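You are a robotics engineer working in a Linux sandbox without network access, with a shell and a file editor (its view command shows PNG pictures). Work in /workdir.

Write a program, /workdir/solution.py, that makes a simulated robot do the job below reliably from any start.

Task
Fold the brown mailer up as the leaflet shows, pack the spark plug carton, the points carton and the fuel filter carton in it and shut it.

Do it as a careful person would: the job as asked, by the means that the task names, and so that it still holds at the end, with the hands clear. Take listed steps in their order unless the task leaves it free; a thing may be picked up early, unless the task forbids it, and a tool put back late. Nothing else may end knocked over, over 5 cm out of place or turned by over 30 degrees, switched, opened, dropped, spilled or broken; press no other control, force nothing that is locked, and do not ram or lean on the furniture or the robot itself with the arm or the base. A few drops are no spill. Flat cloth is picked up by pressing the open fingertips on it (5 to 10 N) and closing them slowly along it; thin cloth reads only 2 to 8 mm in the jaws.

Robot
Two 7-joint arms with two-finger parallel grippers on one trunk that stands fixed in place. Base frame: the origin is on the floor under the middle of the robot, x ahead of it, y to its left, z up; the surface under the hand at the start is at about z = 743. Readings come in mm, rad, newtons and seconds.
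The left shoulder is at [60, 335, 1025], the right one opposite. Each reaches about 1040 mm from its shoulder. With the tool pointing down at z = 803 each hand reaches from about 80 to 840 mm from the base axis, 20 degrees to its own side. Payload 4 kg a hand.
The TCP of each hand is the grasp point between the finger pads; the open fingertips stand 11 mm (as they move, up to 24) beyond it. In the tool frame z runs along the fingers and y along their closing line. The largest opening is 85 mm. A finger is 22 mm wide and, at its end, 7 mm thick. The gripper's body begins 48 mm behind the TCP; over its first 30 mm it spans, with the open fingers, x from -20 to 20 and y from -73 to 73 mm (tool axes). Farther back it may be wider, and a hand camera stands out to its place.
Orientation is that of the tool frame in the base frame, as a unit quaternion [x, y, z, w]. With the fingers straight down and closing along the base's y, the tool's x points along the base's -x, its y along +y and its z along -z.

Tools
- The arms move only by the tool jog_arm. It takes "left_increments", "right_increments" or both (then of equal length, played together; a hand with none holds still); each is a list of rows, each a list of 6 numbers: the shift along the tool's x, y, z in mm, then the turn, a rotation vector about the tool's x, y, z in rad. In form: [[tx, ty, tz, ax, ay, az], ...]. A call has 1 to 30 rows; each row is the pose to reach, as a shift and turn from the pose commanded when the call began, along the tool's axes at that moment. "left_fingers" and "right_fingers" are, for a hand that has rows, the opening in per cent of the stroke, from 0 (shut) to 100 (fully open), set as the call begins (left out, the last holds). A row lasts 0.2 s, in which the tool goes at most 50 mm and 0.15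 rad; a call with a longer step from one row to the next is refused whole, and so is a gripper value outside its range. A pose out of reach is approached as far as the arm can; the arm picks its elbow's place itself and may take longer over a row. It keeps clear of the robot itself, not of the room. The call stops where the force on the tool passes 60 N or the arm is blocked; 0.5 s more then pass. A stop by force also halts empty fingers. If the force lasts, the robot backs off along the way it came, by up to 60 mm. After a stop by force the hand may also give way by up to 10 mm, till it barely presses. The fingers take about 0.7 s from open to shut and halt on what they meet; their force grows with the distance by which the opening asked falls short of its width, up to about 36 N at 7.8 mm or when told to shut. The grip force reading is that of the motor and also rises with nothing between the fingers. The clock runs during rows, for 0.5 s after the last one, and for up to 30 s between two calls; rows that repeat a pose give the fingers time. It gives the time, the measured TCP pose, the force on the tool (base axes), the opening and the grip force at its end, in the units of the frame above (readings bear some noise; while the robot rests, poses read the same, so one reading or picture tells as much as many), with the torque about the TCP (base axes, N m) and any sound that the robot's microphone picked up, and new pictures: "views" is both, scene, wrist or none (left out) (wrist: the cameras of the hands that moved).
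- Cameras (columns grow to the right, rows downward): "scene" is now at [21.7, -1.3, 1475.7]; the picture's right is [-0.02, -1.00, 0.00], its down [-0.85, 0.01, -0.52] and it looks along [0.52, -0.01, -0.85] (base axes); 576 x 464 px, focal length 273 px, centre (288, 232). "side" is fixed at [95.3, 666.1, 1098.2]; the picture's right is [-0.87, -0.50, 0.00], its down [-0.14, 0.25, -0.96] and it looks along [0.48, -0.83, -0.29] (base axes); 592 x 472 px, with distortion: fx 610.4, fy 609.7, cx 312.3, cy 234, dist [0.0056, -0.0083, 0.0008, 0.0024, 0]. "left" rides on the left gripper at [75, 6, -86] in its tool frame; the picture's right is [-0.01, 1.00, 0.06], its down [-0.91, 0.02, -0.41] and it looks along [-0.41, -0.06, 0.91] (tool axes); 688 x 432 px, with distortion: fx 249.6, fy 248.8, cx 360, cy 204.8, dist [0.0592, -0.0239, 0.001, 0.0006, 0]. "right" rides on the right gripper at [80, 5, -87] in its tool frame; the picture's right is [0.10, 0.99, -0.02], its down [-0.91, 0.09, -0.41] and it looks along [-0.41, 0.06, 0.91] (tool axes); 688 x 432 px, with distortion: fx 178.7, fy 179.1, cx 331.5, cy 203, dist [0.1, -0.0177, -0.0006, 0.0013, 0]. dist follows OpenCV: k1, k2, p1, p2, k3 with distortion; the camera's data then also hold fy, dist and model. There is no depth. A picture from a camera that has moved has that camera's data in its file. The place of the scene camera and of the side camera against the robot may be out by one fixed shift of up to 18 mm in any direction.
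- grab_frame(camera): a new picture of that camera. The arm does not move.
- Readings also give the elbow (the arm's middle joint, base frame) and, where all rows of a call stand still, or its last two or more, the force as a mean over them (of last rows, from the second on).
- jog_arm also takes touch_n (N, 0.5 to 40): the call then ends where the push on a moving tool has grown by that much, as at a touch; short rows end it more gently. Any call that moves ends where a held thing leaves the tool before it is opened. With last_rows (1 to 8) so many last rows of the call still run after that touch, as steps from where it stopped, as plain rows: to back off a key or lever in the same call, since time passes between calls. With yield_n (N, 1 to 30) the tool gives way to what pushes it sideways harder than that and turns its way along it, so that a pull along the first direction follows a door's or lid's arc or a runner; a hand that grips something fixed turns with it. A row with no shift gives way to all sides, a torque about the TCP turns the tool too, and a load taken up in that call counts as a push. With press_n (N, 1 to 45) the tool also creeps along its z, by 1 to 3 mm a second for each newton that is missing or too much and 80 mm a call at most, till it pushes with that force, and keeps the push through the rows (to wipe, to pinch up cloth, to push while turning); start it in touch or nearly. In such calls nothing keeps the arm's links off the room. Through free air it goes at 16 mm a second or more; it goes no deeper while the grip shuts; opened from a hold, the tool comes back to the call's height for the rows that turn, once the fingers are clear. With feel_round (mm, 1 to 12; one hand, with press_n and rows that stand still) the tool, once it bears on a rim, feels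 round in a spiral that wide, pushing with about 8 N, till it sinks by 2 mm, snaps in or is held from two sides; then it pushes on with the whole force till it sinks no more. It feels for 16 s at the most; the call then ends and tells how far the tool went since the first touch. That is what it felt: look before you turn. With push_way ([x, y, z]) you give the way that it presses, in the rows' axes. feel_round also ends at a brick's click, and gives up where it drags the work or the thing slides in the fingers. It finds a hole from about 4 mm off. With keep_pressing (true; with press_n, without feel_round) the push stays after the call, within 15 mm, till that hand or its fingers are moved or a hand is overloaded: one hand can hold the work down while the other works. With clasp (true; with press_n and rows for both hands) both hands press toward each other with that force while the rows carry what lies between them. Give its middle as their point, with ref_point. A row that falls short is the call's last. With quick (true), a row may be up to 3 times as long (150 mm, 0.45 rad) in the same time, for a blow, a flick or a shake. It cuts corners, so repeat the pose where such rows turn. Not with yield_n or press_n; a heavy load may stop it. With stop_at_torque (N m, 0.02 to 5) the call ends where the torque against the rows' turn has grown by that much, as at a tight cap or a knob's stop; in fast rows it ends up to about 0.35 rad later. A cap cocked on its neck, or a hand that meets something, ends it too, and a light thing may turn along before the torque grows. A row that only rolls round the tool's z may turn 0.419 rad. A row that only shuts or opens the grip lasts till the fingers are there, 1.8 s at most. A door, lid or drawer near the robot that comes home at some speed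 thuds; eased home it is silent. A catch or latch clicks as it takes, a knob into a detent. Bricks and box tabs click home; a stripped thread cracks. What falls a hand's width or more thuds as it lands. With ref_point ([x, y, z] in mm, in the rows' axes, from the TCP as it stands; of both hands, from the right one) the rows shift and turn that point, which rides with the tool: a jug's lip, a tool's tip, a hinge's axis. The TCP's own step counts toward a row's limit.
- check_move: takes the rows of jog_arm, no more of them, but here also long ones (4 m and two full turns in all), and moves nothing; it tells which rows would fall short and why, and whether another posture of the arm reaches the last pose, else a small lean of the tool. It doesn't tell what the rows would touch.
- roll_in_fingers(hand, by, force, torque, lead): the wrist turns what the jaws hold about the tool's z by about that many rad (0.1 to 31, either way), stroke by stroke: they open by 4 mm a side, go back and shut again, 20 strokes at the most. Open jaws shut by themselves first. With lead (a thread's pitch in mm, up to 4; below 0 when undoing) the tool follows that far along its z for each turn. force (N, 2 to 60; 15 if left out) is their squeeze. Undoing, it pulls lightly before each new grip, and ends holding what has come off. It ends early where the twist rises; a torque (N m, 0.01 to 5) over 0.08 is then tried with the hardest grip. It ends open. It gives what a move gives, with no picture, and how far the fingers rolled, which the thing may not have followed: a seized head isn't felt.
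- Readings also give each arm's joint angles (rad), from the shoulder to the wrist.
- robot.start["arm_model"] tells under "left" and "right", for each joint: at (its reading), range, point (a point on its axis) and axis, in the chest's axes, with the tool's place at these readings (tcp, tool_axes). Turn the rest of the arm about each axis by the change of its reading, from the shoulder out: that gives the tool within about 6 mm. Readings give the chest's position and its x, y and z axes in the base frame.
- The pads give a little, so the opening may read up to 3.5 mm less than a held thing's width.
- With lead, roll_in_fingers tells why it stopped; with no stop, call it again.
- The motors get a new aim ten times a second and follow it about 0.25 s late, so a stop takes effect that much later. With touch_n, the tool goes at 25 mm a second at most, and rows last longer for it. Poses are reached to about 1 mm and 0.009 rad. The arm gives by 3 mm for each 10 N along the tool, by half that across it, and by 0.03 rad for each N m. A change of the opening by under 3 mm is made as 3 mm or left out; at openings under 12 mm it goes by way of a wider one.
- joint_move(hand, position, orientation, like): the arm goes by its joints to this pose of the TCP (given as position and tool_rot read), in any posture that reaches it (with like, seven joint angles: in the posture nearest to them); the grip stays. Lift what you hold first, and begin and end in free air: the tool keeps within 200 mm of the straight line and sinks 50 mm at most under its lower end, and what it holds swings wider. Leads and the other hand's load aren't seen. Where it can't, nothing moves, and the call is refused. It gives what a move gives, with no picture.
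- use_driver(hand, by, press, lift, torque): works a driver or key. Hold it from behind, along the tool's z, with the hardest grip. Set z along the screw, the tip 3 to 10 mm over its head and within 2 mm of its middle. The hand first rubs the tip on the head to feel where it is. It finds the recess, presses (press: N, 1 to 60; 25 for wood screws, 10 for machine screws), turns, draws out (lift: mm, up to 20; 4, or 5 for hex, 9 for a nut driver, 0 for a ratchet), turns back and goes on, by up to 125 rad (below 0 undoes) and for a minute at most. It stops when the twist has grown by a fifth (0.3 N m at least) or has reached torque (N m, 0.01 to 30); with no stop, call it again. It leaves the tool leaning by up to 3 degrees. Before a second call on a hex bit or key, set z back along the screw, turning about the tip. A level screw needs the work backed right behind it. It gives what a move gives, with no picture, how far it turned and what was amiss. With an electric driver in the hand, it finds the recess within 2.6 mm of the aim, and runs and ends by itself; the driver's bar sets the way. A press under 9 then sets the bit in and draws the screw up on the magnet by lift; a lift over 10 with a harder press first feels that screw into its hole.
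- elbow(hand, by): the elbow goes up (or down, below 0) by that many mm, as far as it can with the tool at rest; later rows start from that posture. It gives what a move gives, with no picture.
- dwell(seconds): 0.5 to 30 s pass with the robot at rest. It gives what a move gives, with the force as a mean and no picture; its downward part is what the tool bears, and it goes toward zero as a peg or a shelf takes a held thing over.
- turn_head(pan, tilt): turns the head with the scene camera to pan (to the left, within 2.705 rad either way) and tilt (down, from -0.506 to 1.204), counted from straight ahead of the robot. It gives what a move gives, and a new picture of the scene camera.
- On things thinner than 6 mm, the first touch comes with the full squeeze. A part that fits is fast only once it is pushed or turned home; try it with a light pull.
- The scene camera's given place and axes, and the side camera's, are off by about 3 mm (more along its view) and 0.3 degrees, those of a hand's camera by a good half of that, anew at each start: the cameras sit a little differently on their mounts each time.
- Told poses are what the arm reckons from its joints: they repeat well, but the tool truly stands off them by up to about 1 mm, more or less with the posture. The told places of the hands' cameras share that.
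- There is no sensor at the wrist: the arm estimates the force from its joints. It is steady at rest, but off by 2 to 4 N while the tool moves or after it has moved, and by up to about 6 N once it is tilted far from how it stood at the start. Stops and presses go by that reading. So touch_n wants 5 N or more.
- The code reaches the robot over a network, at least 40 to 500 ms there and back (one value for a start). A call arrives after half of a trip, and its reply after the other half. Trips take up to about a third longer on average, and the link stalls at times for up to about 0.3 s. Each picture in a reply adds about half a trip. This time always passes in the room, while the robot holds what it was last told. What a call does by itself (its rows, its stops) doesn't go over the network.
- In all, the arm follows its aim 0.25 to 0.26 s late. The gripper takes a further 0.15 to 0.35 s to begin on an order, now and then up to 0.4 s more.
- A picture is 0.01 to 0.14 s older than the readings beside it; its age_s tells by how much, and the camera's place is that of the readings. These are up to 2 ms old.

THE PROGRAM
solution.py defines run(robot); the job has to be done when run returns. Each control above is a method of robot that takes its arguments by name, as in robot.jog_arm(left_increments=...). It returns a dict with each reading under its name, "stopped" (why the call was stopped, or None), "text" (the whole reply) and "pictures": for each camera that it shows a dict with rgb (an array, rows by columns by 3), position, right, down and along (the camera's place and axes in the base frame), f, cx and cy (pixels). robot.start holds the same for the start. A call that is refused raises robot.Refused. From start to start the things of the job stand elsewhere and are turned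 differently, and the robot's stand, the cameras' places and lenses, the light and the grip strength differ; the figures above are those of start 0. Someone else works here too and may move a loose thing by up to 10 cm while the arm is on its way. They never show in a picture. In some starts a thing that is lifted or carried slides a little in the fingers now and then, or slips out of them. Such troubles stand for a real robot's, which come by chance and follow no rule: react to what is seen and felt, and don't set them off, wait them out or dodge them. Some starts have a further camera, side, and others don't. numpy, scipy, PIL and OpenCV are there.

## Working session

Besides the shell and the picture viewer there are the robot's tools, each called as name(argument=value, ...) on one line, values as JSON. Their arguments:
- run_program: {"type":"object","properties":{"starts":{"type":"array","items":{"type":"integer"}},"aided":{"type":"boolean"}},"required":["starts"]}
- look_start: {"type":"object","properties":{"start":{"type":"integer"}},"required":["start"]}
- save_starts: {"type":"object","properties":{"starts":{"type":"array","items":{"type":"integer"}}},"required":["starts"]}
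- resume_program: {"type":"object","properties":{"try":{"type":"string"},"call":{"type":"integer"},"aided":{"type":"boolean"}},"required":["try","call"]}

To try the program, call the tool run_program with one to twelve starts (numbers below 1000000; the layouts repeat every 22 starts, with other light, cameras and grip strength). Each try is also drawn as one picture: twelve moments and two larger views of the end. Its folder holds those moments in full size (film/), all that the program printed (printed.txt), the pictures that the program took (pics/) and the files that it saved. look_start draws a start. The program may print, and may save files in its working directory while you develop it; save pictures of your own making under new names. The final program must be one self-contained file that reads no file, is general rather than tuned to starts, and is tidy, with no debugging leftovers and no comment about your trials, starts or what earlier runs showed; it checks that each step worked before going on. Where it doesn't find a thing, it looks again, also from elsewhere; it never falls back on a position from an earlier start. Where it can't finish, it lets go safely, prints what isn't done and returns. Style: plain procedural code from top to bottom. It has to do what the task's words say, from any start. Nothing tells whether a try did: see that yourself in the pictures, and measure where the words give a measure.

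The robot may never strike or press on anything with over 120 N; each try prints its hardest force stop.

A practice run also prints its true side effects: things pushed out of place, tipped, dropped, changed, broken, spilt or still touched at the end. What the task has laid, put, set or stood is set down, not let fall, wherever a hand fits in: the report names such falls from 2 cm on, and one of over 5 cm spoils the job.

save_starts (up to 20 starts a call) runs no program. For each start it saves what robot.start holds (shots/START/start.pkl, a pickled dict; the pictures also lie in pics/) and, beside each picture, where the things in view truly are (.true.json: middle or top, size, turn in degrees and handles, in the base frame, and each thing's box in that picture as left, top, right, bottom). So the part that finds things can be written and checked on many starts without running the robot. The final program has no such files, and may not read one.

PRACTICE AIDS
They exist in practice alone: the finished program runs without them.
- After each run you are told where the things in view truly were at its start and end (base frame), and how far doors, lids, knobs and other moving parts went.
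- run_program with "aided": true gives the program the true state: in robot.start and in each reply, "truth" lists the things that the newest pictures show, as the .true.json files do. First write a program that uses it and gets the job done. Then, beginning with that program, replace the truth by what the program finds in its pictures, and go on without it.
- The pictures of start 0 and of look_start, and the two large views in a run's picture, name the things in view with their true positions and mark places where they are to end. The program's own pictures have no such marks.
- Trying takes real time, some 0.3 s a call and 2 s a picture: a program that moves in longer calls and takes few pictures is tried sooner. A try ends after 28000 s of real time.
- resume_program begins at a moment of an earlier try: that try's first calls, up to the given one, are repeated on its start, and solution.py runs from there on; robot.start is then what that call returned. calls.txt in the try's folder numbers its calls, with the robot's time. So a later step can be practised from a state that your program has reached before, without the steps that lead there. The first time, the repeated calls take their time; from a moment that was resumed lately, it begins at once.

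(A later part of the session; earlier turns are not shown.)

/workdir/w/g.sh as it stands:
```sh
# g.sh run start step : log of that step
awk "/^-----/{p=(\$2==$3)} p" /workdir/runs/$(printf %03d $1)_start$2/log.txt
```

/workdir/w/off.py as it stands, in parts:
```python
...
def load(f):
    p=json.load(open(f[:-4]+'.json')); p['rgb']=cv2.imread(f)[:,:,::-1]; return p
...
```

```bash
cd /workdir && ls runs | tail -5; cat runs/055_start4/sum.txt; python - <<'E'
import pickle
F=pickle.load(open('/workdir/runs/055_start4/fits.pkl','rb'))
for i,f in enumerate(F): print(i,f[0],f[2])
E
ls runs/055_start4/pics | wc -l; ls runs/055_start4; cat w/m.py | head -30; cat w/v.sh; wc -l w/fake.py w/geo.py
```

```text
052_start4
053_start4
054_start4
055_start0
055_start4
0@0 lay the blank re rEL458 err(1.5,-0.5,-0.2,0.0)  
1@63 front wall err(2.5,-1.5,-0.2,0.0) front=92/92 Rfe=-40/-42 Lfe=-43/-42 
2@79 back wall err(2.0,-2.5,-0.2,-0.2) back=93/91 lid=-19/-38 front=92/92 Rbe=-42/-44 Lbe=-48/-44 
3@107 first ears NOFIT err(3.5,-2.5,-0.2,-0.2) lid=-60/-38 Lbe=96/91 Lfe=88/92 
4@132 other ears NOFIT err(4.5,-0.5,-0.2,0.0) lid=-61/-38 Rbe=68/89 Rfe=88/94 
5@156 first side wall err(2.0,-2.5,-0.2,-0.4) lid=-41/-38 Router=87/90 
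6@195 other side wall err(2.0,-3.0,-0.2,-0.8) lid=-11/-38 Louter=91/90 
7@238 first wing lEL414 err(2.0,-2.0,-0.2,-0.2) lid=-20/-44 Rwing=148/-1 
8@264 other wing rEL373 err(2.0,-1.5,-0.2,-0.4) lid=-18/-26 Lwing=113/98 
9@290 tuck flap NOFIT err(4.5,-3.0,-0.2,-1.0) lid=-27/-39 tuck=45/63 
10@316 pack the spark p rEL398 NOFIT err(4.5,-3.0,-0.2,-1.0) lid=-27/-39 FAILED the mailer is not to be found
0 6 ()
1 38 ()
2 49 ()
3 60 ()
4 63 ()
5 79 ('front', ('front ear', 1), ('front ear', -1))
6 107 ('back', 'lid', 'front', ('back ear', 1), ('back ear', -1))
7 125 ('lid', ('back ear', -1), ('front ear', -1))
8 129 ('lid', ('back ear', -1), ('front ear', -1))
9 132 ('lid', ('back ear', -1), ('front ear', -1))
10 149 ('lid', ('back ear', 1), ('front ear', 1))
11 153 ('lid', ('back ear', 1), ('front ear', 1))
12 156 ('lid', ('back ear', 1), ('front ear', 1))
13 195 ('lid', ('outer', 1))
14 238 ('lid', ('outer', -1))
15 264 ('lid', ('wing', 1))
16 290 ('lid', ('wing', -1))
17 309 ('lid', 'tuck')
18 313 ('lid', 'tuck')
19 316 ('lid', 'tuck')
20 343 ['lid']
126
calls.txt
film
film.png
fits.pkl
log.txt
pics
printed.txt
solution.py
step0.pkl
step1.pkl
step10.pkl
step2.pkl
step3.pkl
step4.pkl
step5.pkl
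step6.pkl
step7.pkl
step8.pkl
step9.pkl
sum.txt
import sys, cv2, numpy as np
# usage: m.py out cols scale rot files...
out,cols,sc,rot=sys.argv[1],int(sys.argv[2]),float(sys.argv[3]),int(sys.argv[4])
ims=[]
for f in sys.argv[5:]:
    im=cv2.imread(f)
    if rot: im=im[::-1,::-1]
    im=cv2.resize(im,None,fx=sc,fy=sc,interpolation=cv2.INTER_CUBIC if sc>1 else cv2.INTER_AREA)
    cv2.putText(im,f.split('/')[-1][:-4],(3,14),0,0.5,(0,255,255),1)
    ims.append(im)
H=max(i.shape[0] for i in ims);W=max(i.shape[1] for i in ims)
ims=[cv2.copyMakeBorder(i,0,H-i.shape[0],0,W-i.shape[1],0) for i in ims]
while len(ims)%cols: ims.append(ims[0]*0)
cv2.imwrite(out,np.vstack([np.hstack(ims[i:i+cols]) for i in range(0,len(ims),cols)]))
# crop montage of the side pictures of the last run: v.sh cols [cam]
d=$(ls -d /workdir/runs/* | tail -1)
python - $d $1 ${2:-side} <<'P'
import sys,glob,cv2,numpy as np
d,cols,cam=sys.argv[1],int(sys.argv[2]),sys.argv[3]
ims=[]
for f in sorted(glob.glob(f'{d}/pics/*_{cam}.png')):
    im=cv2.imread(f)
    if cam=='side': im=cv2.resize(im[130:380,200:500],None,fx=1.3,fy=1.3,interpolation=cv2.INTER_CUBIC)
    cv2.putText(im,f.split('/')[-1][:3],(3,14),0,0.5,(0,255,255),1); ims.append(im)
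while len(ims)%cols: ims.append(ims[0]*0)
cv2.imwrite('/workdir/w/a.png',np.vstack([np.hstack(ims[i:i+cols]) for i in range(0,len(ims),cols)]))
P
  74 w/fake.py
  67 w/geo.py
 141 total
```

View /workdir/w/a.png

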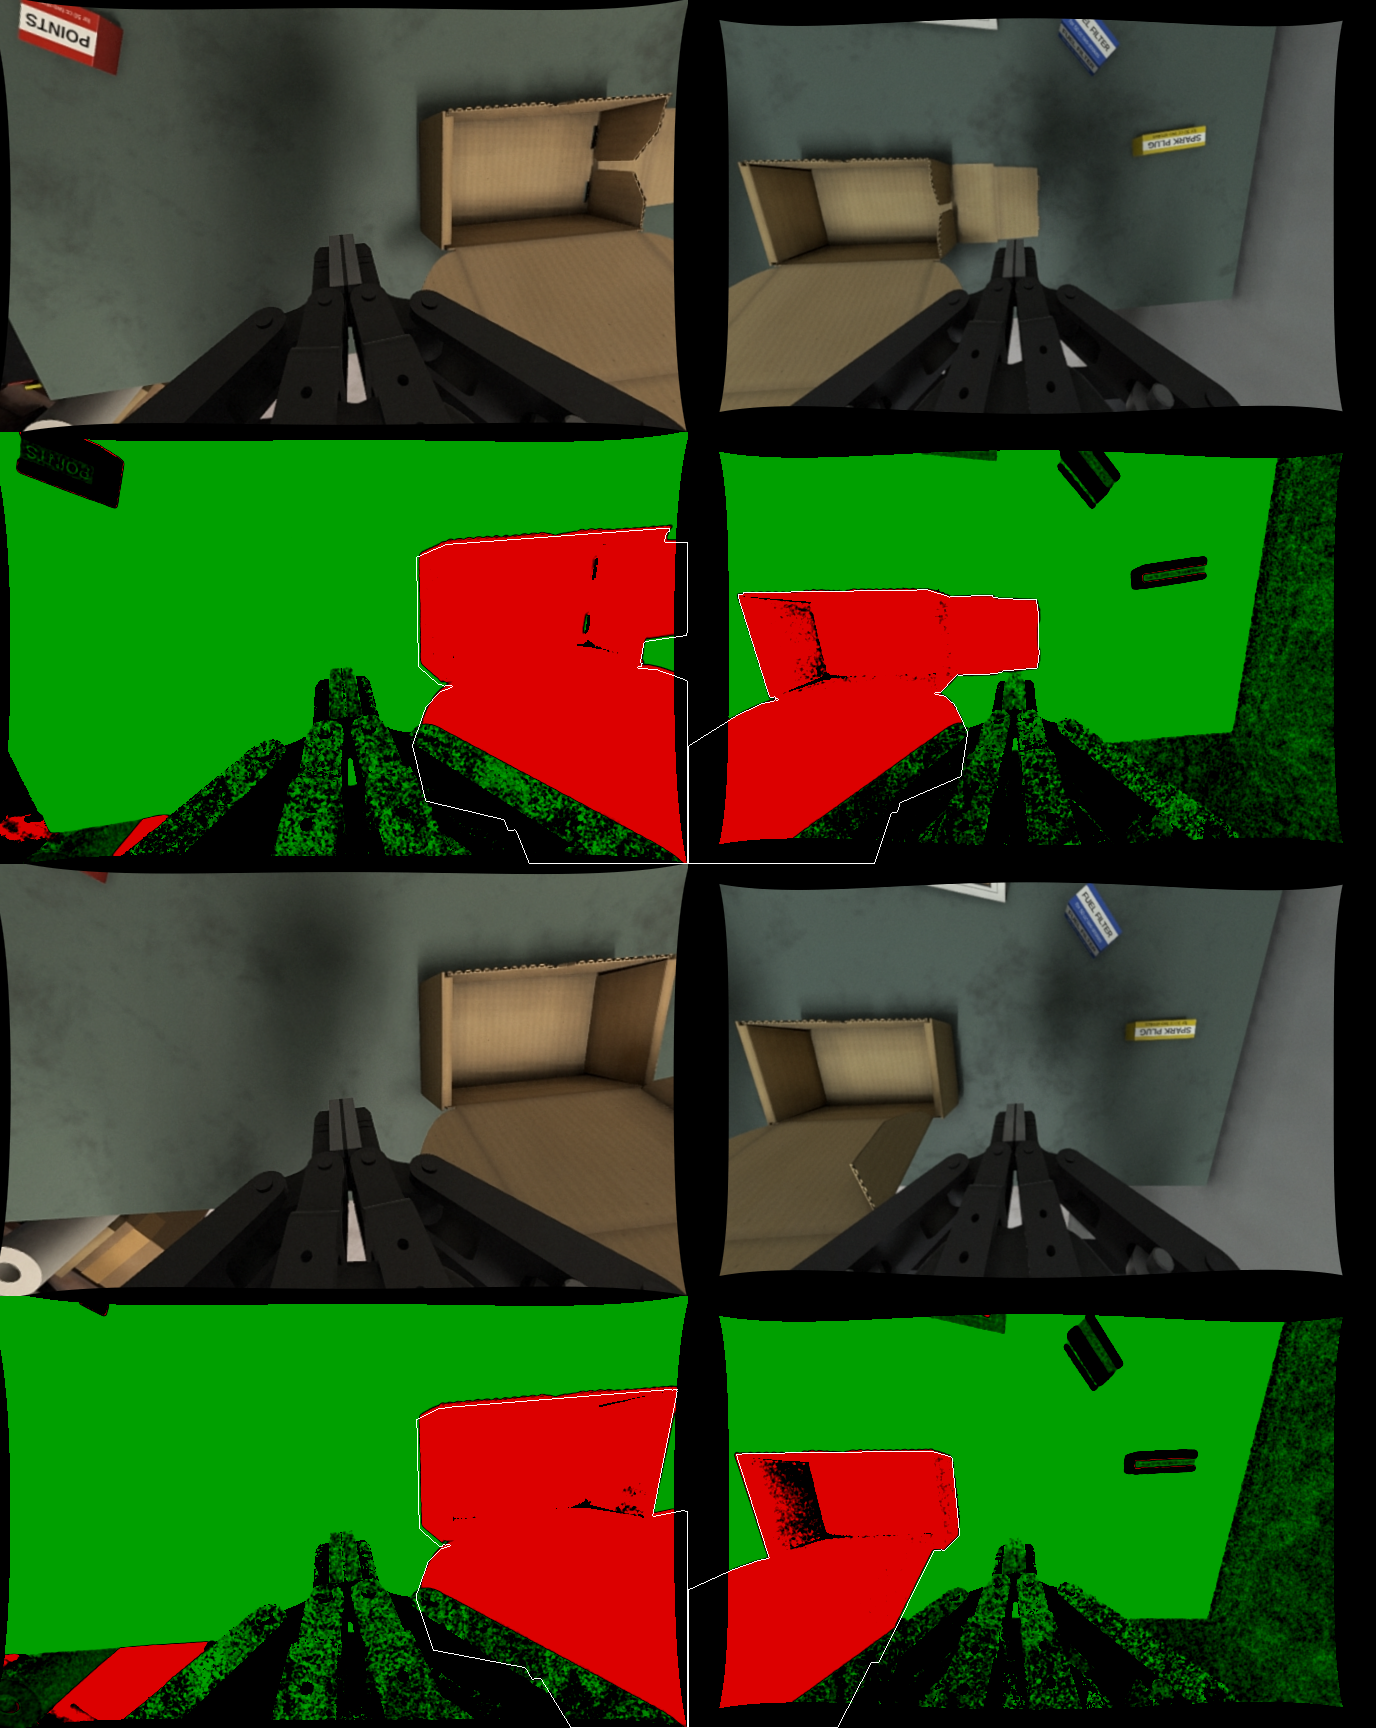

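```bash
cd /workdir && sh w/g.sh 55 0 1; sh w/g.sh 55 4 1; sh w/g.sh 55 4 8; python - <<'E'
import json,glob
import numpy as np
for c in ('left','right','scene'):
    f=[json.load(open(x)) for x in glob.glob(f'/workdir/shots/*/pics/000_{c}.json')]
    print(c,len(f),np.round(sorted(x['f'] for x in f)))
E
```

```text
----- 1 fold the front wall
100 hold_down:791 l(0,35,21) F(1,0,1)  
101 hold_down:793 l(0,35,8) F(6,3,22)  
102 press:202 l(0,35,8) F(4,8,36)  
103 press:202 l(0,35,8) F(2,7,37)  
104 fold_fron:821 r(-22,-132,21) F(-1,1,0)  
105 fold_fron:823 r(-21,-132,0) F(0,1,0)  
106 fold_fron:824 r(-22,-125,5) F(0,-16,0)  front=4
107 fold_fron:825 r(-22,-21,27) F(-1,1,0)  front=0
108 fold_fron:826 r(-22,-20,9) F(-3,1,6)  
109 fold_fron:827 l(0,35,8) F(2,6,36) r(-22,-20,9) F(-3,1,5)  
110 fold_fron:828 r(-90,-37,100) F(-2,0,0)  
111 let_go:800 l(0,35,18) F(0,-2,-1)  
112 let_go:801 l(0,36,108) F(0,-1,0)  
113 watch_mai:506 l(191,20,150) F(0,-1,0) r(-190,19,149) F(-2,0,0)  
   fit err(0.0,-0.5,-0.1,0.4) front=36/0 Rfe=-12/0 Lfe=-9/0
## 1@99 front wall err(0.0,-0.5,-0.1,0.4) front=36/0 Rfe=-12/0 Lfe=-9/0 FAILED the front wall doesn't stay folded
----- 1 fold the front wall
64 hold_down:791 r(0,34,21) F(-1,0,1)  
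65 hold_down:793 r(0,34,8) F(-5,5,19)  
66 press:202 r(0,34,8) F(-6,11,37)  
67 press:202 r(0,34,8) F(-2,6,36)  
68 fold_fron:821 l(22,-132,21) F(0,-2,2)  
69 fold_fron:823 l(22,-133,1) F(0,0,0)  
70 fold_fron:824 l(21,-124,4) F(-1,-16,0)  front=3
71 fold_fron:825 l(22,-21,39) F(3,2,17)  front=141 Rfe=-12 Lfe=-12
72 fold_fron:826 l(21,-20,19) F(2,3,20)  front=160 Rfe=-75 Lfe=-75
73 fold_fron:827 l(21,-19,19) F(2,2,19) r(0,34,8) F(-1,6,35)  Rfe=-77 Lfe=-77
74 fold_fron:828 l(90,-37,100) F(0,-2,0)  front=92 Rfe=-42 Lfe=-42
75 let_go:800 r(0,34,19) F(0,0,0)  
76 let_go:801 r(-1,34,109) F(-1,0,1)  
77 watch_mai:506 l(190,18,150) F(1,-2,1) r(-190,20,150) F(2,1,0)  
   fit err(2.5,-1.5,-0.2,0.0) front=92/92 Rfe=-40/-42 Lfe=-43/-42
## 1@63 front wall err(2.5,-1.5,-0.2,0.0) front=92/92 Rfe=-40/-42 Lfe=-43/-42 
----- 8 fold the other wing
265 hold_down:791 l(35,-15,17) F(0,-1,-1)  
266 hold_down:793 l(34,-17,6) F(-2,0,12)  
267 press:202 l(33,-17,5) F(1,3,23)  
268 press:202 l(33,-17,5) F(0,0,24)  
269 fold_wing:998 r(-172,83,122) F(1,0,0) g65/0  
270 fold_wing:1000 r(-123,71,124) F(2,2,2) g65/1  Lwing=2
271 squeeze:189 r(-123,70,124) F(1,0,4) g3/18  Lwing=-0 lid=-13
272 fold_wing:1002 r(-107,41,131) F(1,0,4) g3/18  Lwing=54
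273 fold_wing:1003 r(-107,42,130) F(1,2,0) g30/0  Lwing=49 lid=-24
274 fold_wing:1004 r(-163,8,137) F(2,1,1) g30/0  Lwing=43
275 fold_wing:1005 r(-107,120,118) F(0,1,0) g52/0  lid=-27
276 fold_wing:1006 r(-107,75,127) F(0,2,1) g52/0  lid=-10
277 fold_wing:1008 r(-100,65,129) F(0,2,0) g46/0  Lwing=54 lid=-13
278 fold_wing:1008 r(-89,59,129) F(-1,2,0) g40/0  Lwing=85
279 fold_wing:1008 r(-67,56,129) F(-2,3,1) g33/1 EL-373  Lwing=133
280 fold_wing:1008 r(-61,59,129) F(-6,2,2) g27/2 EL-371  Lwing=142
281 squeeze:189 r(-59,70,126) F(-3,1,2) g8/17 EL-373  [527,33,737,97,0] Lwing=172 tuck=-2
282 fold_wing:1010 l(33,-17,5) F(0,0,24) r(-59,69,126) F(-3,1,2) g8/17 EL-373  
283 fold_wing:1011 r(-58,59,128) F(0,2,2) g28/1 EL-371  Lwing=147 tuck=0
284 fold_wing:1012 r(-135,100,125) F(1,1,2) g28/0  Lwing=98 lid=-26
285 let_go:800 l(34,-18,15) F(1,0,0)  
286 let_go:801 l(33,-19,104) F(1,-2,1)  
287 fold_wing:1015 l(150,-31,130) F(-1,-1,-1)  
288 watch_mai:506 l(190,20,150) F(0,-2,0) r(-189,21,151) F(1,2,1)  
   fit err(2.0,-1.5,-0.2,-0.4) lid=-18/-26 Lwing=113/98
## 8@264 other wing rEL373 err(2.0,-1.5,-0.2,-0.4) lid=-18/-26 Lwing=113/98 
left 40 [152. 156. 156. 167. 174. 180. 186. 188. 189. 190. 191. 192. 192. 193.
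 193. 196. 199. 206. 208. 209. 210. 214. 215. 215. 219. 220. 220. 221.
 221. 221. 222. 226. 234. 238. 246. 250. 250. 252. 264. 268.]
right 40 [156. 167. 168. 169. 169. 169. 173. 173. 174. 175. 176. 176. 176. 179.
 181. 182. 190. 196. 198. 199. 202. 202. 212. 215. 216. 217. 222. 222.
 226. 227. 228. 232. 237. 239. 242. 249. 251. 257. 259. 267.]
scene 40 [215. 216. 216. 217. 217. 219. 221. 222. 224. 226. 227. 227. 227. 228.
 231. 236. 243. 244. 248. 255. 258. 258. 258. 259. 263. 264. 270. 270.
 271. 273. 273. 273. 281. 281. 288. 291. 293. 294. 296. 299.]
```

```bash
cd /workdir && cat w/fake.py; cat w/geo.py; sh w/g.sh 55 4 5
```

```text
# offline arm + clearance check of the folding moves
import sys; sys.path.insert(0,'w')
import ik, geo
exec(''.join(open(f'p/{f}.py').read() for f in ('1_motion','2_vision','3_find','4_fold')))
from scipy.optimize import least_squares
def err(h,q,T):
    A=ik.fk(h,q)[0]; return np.r_[(T[:3,3]-A[:3,3])/1000,Rotation.from_matrix(T[:3,:3]@A[:3,:3].T).as_rotvec()]
def solve(side,T,ey,q0):
    h=HAND[side]; return least_squares(lambda q:np.r_[err(h,q,T)*100,(ik.fk(h,q)[1][3][1]-ey)/100],q0).x
def follow(h,q,T):
    for i in range(3):
        A,P,X=ik.fk(h,q); J=np.r_[np.cross(X,A[:3,3]-P).T/1000,X.T]; q=q+np.linalg.pinv(J)@err(h,q,T)
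    return q
class Fake:
    def __init__(s,q): s.q=q; s.T={h:ik.fk(h,q[h])[0] for h in q}; s.g={'left':0,'right':0}; s.rec=[]
    def read(s):
        r={'stopped':None,'text':'click'}
        for h in s.q: r.update({h+'_position':s.T[h][:3,3],h+'_tool_rot':Rotation.from_matrix(s.T[h][:3,:3]).as_quat(),h+'_force':np.zeros(3),h+'_finger_gap':s.g[h]})
        return r
    def joint_move(s,hand,position,orientation,like):
        s.T[hand]=pose(position,Rotation.from_quat(orientation).as_matrix()); q=np.array(like); A=ik.fk(hand,q)[0]
        for T in poses_between(1,A,s.T[hand],10): q=follow(hand,q,T)
        s.q[hand]=q; return s.read()
    def dwell(s,**k): return s.read()
    def jog_arm(s,**k):
        for h in s.q:
            if h+'_fingers' in k: s.g[h]=k[h+'_fingers']*.85
            T0=s.T[h]
            for d in k.get(h+'_increments',[]):
                s.T[h]=T0@pose(d[:3],Rotation.from_rotvec(d[3:]).as_matrix()); s.q[h]=follow(h,s.q[h],s.T[h])
                s.rec.append((h,s.q[h].copy(),s.T[h],s.g[h],dict(state['mailer']),CUR[0])); s.both.append(dict(s.q))
        return s.read()
CUR=[0]
_mh=move_hands
def move_hands(paths,step=40,gap=None,touch=None):
    f=sys._getframe(1)
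    while f.f_code.co_name in('move','set_gap'): f=f.f_back
    CUR[0]=(step,f.f_code.co_name,f.f_lineno); return _mh(paths,step,gap,touch)
def press(*a,**k): pass
def look(*a): return []
def fit_mailer(*a): return True
def sim(x,y,clear=False,tabley=None):
    state.update({'mailer':{'x':x,'y':y,'z':740.,'yaw':90.},'table':pose((0,y if tabley is None else tabley,0)),'aim':{},'holding':{}})
    q={h:np.array(ELBOW_IN) for h in HAND.values()}
    print(x,y)
    R=state['robot']=Fake(q); state['readings']=R.read(); take_up_error(*HAND); low=[]
    for s in HAND: take_posture(s,survey_pose(s),ELBOW_IN)
    for what,step,*a in [('watch',watch_mailer)]+JOB[1:10]+JOB[-1:]:
        R.rec=[]; R.both=[]; step(*a); o=f'{what:26s}'
        for h in q:
            Q=np.array([r[1] for r in R.rec if r[0]==h]); E=np.array([ik.fk(h,v)[1][3] for v in Q])
            rg=np.array(ik.M[h]['range']); m=np.minimum(Q-rg[:,0],rg[:,1]-Q).min(0)
            o+=f" | el {E[:,1].min():.0f}..{E[:,1].max():.0f} j7 {Q[:,6].min():.1f}..{Q[:,6].max():.1f} "+' '.join(f'J{i+1}:{v:.2f}' for i,v in enumerate(m) if v<0.25)
        D=[]
        for b in R.both[::3]:
            A={}
            for h in b:
                T,P,_=ik.fk(h,b[h]); A[h]=np.vstack([np.linspace(u,v,14) for u,v in ((P[1],P[3]),(P[3],P[5]),(P[5],T[:3,3]-100*T[:3,2]))])
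            d=lambda U,V: np.linalg.norm(U[:,None]-V,axis=2).min()
            D.append((d(A['left'],A['right']),d(np.vstack(list(A.values())),np.linspace((0,0,1025),(0,0,1500),20))))
        print(o,'arms/neck',np.min(D,0).astype(int))
        if clear:
            seen={}
            for h,_,T,g,m,c in R.rec:
                T=np.linalg.inv(mailer_frame())@T
                W=np.vstack(list(geo.hand(g).values()))@T[:3,:3].T+T[:3,3]; low.append(W[W[:,2]<33][::5,:2])
                if c[0]<40 or c[1]=='squeeze': continue
                A={(k if isinstance(k,str) else 'RL'[k[1]<0]+{'front ear':'fe','back ear':'be'}.get(k[0],k[0])):v for k,v in m.items()}
                for t in geo.clear(T,g,geo.panels(**A),8).split():
                    n,p,d=t.split(':'); seen.setdefault((c[1:],h[0]),{}); D=seen[(c[1:],h[0])]; D[n]=min(D.get(n,(99,'')),(int(d),p))
            for k,v in seen.items(): print('      ',k,v)
    if clear: np.save('w/low.npy',np.vstack(low))
if __name__=='__main__':
    exec(sys.argv[1])
import numpy as np, cv2
from scipy.spatial.transform import Rotation as Rot
def _box(x0,x1,y0,y1,z0,z1,d=6):
    g=np.stack(np.meshgrid(*[np.linspace(a,b,max(2,int(abs(b-a)/d)+1)) for a,b in ((x0,x1),(y0,y1),(z0,z1))],indexing='ij'),-1)
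    m=np.ones(g.shape[:3],bool); m[1:-1,1:-1,1:-1]=False
    return g[m]
def _link(a,b,r,w):
    a,b=np.array(a),np.array(b); P=[]
    for t in np.linspace(0,1,int(np.linalg.norm(b-a)/3)+2):
        for th in np.arange(8)*np.pi/4:
            for x in np.linspace(-w,w,5): P.append([x,*(a+(b-a)*t+r*np.array([np.cos(th),np.sin(th)]))])
    return np.array(P)
_C={}
def hand(gap):
    gap=round(gap)
    if gap in _C: return _C[gap]
    dy=37.6-(85-gap)/2; dz=np.sqrt(57.1**2-dy**2); th=np.arctan2(dz,dy)-np.arctan2(43,37.6)
    k=np.array([30.6,54.9-138]); j=k+[dy,dz]; c=k+[31.5*np.cos(th)+4.1*np.sin(th),31.5*np.sin(th)-4.1*np.cos(th)]
    tip=j[1]+50.3; g=gap/2
    F={'pad':_box(-11,11,g,g+7,tip-37,tip,3),'back':_box(-8,8,g+7,g+13,tip-40,tip-7,3),'knuckle':_link(j,(g+9,tip-40),6,14),'outer':np.r_[_link(j,c,6,14),_link(c,k,7,8)],'inner':_link((12.7,61.4-138),(12.7+dy,61.4-138+dz),6,19.5)}
    H={}
    for n,P in F.items(): H[n+'+']=P; H[n+'-']=P*[1,-1,1]
    a=np.arange(32)*np.pi/16
    H['body']=np.array([[r*np.cos(t),r*np.sin(t),z] for t in a for z,r in [(z,38) for z in range(-135,-96,6)]+[(z,46) for z in range(-300,-135,8)]])
    H['palm']=_box(-28,28,-36,36,-97,-66); H['box']=_box(-56,-30,-18,18,-125,-82); H['cam']=_box(62,98,-16,26,-122,-84); H['white']=_box(35,82,-45,45,-157,-137)
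    _C[gap]=H
    return H
def _hinge(p,ax,a):
    T=np.eye(4); R=Rot.from_rotvec(np.radians(a)*np.array(ax,float)).as_matrix(); p=np.array([*p,1.5]); T[:3,:3]=R; T[:3,3]=p-R@p
    return T
def rect(x0,x1,y0,y1): return [(x0,y0),(x1,y0),(x1,y1),(x0,y1)]
def panels(**A):
    g=lambda n: A.get(n,A.get(n[1:],0))
    P={'floor':(np.eye(4),rect(-98.2,98.2,-56.5,56.5))}
    Tf=_hinge((0,-56.5),(-1,0,0),g('front')); Tb=_hinge((0,56.5),(1,0,0),g('back')); Tl=Tb@_hinge((0,114.4),(1,0,0),g('lid'))
    P['front']=(Tf,rect(-95,95,-114.5,-56.5)); P['back']=(Tb,rect(-95,95,56.5,114.4)); P['lid']=(Tl,rect(-87,87,114.4,224))
    P['tuck']=(Tl@_hinge((0,224),(1,0,0),g('tuck')),[(-82,224),(82,224),(82,256),(76,270),(62,276),(-62,276),(-76,270),(-82,256)])
    for n,s in (('R',1),('L',-1)):
        m=lambda Q,sy=1: [(s*x,sy*y) for x,y in Q]; ax=(0,-s,0); ear=[(95,59.5),(147,59.5),(147,96),(122,111),(95,112)]
        P[n+'fe']=(Tf@_hinge((95*s,0),ax,g(n+'fe')),m(ear,-1)); P[n+'be']=(Tb@_hinge((95*s,0),ax,g(n+'be')),m(ear))
        P[n+'wing']=(Tl@_hinge((87*s,0),ax,g(n+'wing')),m([(87,118),(102,122),(117,134),(136,164),(136,202),(87,218)]))
        To=_hinge((98.2*s,0),ax,g(n+'outer')); Tt=To@_hinge((156.3*s,0),ax,g(n+'top')); Ti=Tt@_hinge((163.1*s,0),ax,g(n+'inner'))
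        P[n+'outer']=(To,m(rect(98.2,156.3,-58,58))); P[n+'top']=(Tt,m(rect(156.3,163.1,-56,56))); P[n+'inner']=(Ti,m([(163.1,-54),(219,-51),(219,51),(163.1,54)]))
    return P
def _dist(Q,poly):
    poly=np.array(poly,float); a=poly; b=np.roll(poly,-1,0); e=b-a; d=Q[:,None,:2]-a
    t=np.clip((d*e).sum(-1)/(e*e).sum(-1),0,1); dd=np.linalg.norm(d-t[...,None]*e,axis=-1).min(1)
    cr=e[:,0]*d[...,1]-e[:,1]*d[...,0]; dd[(cr>=0).all(1)|(cr<=0).all(1)]=0
    return np.hypot(dd,np.maximum(np.abs(Q[:,2]-1.5)-1.5,0))
def clear(T,gap,P,lim=12):
    out={}
    for part,pts in hand(gap).items():
        W=pts@T[:3,:3].T+T[:3,3]
        if W[:,2].min()<out.get('table',(lim,))[0]: out['table']=(W[:,2].min(),part)
        for n,(U,poly) in P.items():
            d=_dist((W-U[:3,3])@U[:3,:3],poly).min()
            if d<out.get(n,(lim,))[0]: out[n]=(d,part)
    return ' '.join(f'{n}:{p}:{d:.0f}' for n,(d,p) in out.items())
def draw(items,P,axes=(0,2),lim=(-20,260,-10,230),s=1.6):
    im=np.full((int((lim[3]-lim[2])*s),int((lim[1]-lim[0])*s),3),255,np.uint8)
    uv=lambda W: np.c_[(W[:,axes[0]]-lim[0])*s,(lim[3]-W[:,axes[1]])*s].round().astype(np.int32)
    for T,gap in items:
        for part,pts in hand(gap).items():
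            for u in uv(pts@T[:3,:3].T+T[:3,3]): cv2.circle(im,tuple(map(int,u)),1,(200,200,200) if part in('cam','white','box') else (90,90,90),-1)
    for n,(U,poly) in P.items():
        cv2.polylines(im,[uv(np.c_[poly,np.full(len(poly),1.5)]@U[:3,:3].T+U[:3,3])],True,(0,90,220),1)
    return im
----- 5 fold the first side wall
157 hold_down:791 r(-22,-2,21) F(0,-1,2)  
158 hold_down:793 r(-21,-1,8) F(-3,4,18)  
159 press:202 r(-21,-1,8) F(-9,7,34)  
160 press:202 r(-21,-1,8) F(-6,0,33)  
161 press:202 r(-21,-1,8) F(-8,1,35)  
162 crease_si:920 l(239,2,25) F(-1,-2,-1)  
163 crease_si:922 l(238,1,1) F(-1,-1,0)  
164 crease_si:923 l(230,0,1) F(12,-1,1)  
165 crease_si:924 l(187,1,56) F(4,2,14)  Rinner=77
166 crease_si:925 l(236,0,11) F(1,-1,2)  Rinner=36
167 crease_si:926 l(98,1,79) F(1,-1,1)  Rinner=56 Rtop=6 Router=85
168 crease_si:928 l(82,1,61) F(-2,7,35)  Rtop=83 Rinner=35 Router=89 Rfe=98 Rbe=92
169 crease_si:929 l(171,0,95) F(0,-2,0)  Rinner=39 Rtop=42 Router=48 Rfe=93 Rbe=89
170 lock_side:941 l(173,0,54) F(1,-1,-1) g46/0  
171 lock_side:942 l(77,0,42) F(1,-3,1) g46/1  Rinner=54 Rtop=63 Router=90
172 lock_side:943 l(86,0,41) F(2,-3,4) g29/2  Rtop=71 Rinner=65
173 lock_side:944 l(90,0,25) F(2,-2,2) g20/2 stopped in row 4 (left hand): LEFT Rtop=87 Rinner=77 Rfe=91
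174 press:202 r(-21,-2,8) F(-11,10,33)  
175 press:202 r(-21,-2,8) F(-6,1,33)  
176 press:202 r(-21,-2,8) F(-6,0,34)  
177 lock_side:944 l(89,-2,14) F(0,0,11) g22/5  Rfe=89
178 lock_side:945 l(94,-2,13) F(2,-1,10) g12/12  Rinner=107 Rtop=70
179 squeeze:189 l(95,-2,13) F(3,-1,12) g9/19  Rtop=72
180 lock_side:948 l(96,-2,13) F(0,-1,0) g14/0  
181 lock_side:949 l(93,-1,25) F(0,-2,0) g14/0  
182 lock_side:950 l(95,-1,24) F(2,-3,0) g10/23  Rtop=74
183 squeeze:189 l(95,-1,24) F(2,-3,0) g9/23  
184 lock_side:952 l(95,-3,17) F(7,5,34) g10/23 heard: click, click Rinner=98 Rtop=83 back=87
185 lock_side:954 l(95,-3,17) F(2,-6,1) g10/23  
186 lock_side:957 l(95,-2,17) F(0,-2,1) g22/0  
187 lock_side:958 l(89,-1,75) F(1,-1,0) g22/0  front=88
188 fold_side:967 l(93,-1,69) F(-1,-1,-1)  
189 fold_side:968 l(92,0,60) F(2,7,27)  Rtop=94 Rinner=86
190 fold_side:969 l(93,0,75) F(0,0,-1)  
191 let_go:800 r(-20,-3,17) F(0,1,1)  
192 let_go:801 r(-21,-3,107) F(1,1,0)  
193 watch_mai:506 l(190,19,150) F(1,-2,0) r(-190,19,149) F(2,1,0)  
   fit err(2.0,-2.5,-0.2,-0.4) lid=-41/-38 Router=87/90
## 5@156 first side wall err(2.0,-2.5,-0.2,-0.4) lid=-41/-38 Router=87/90 
```

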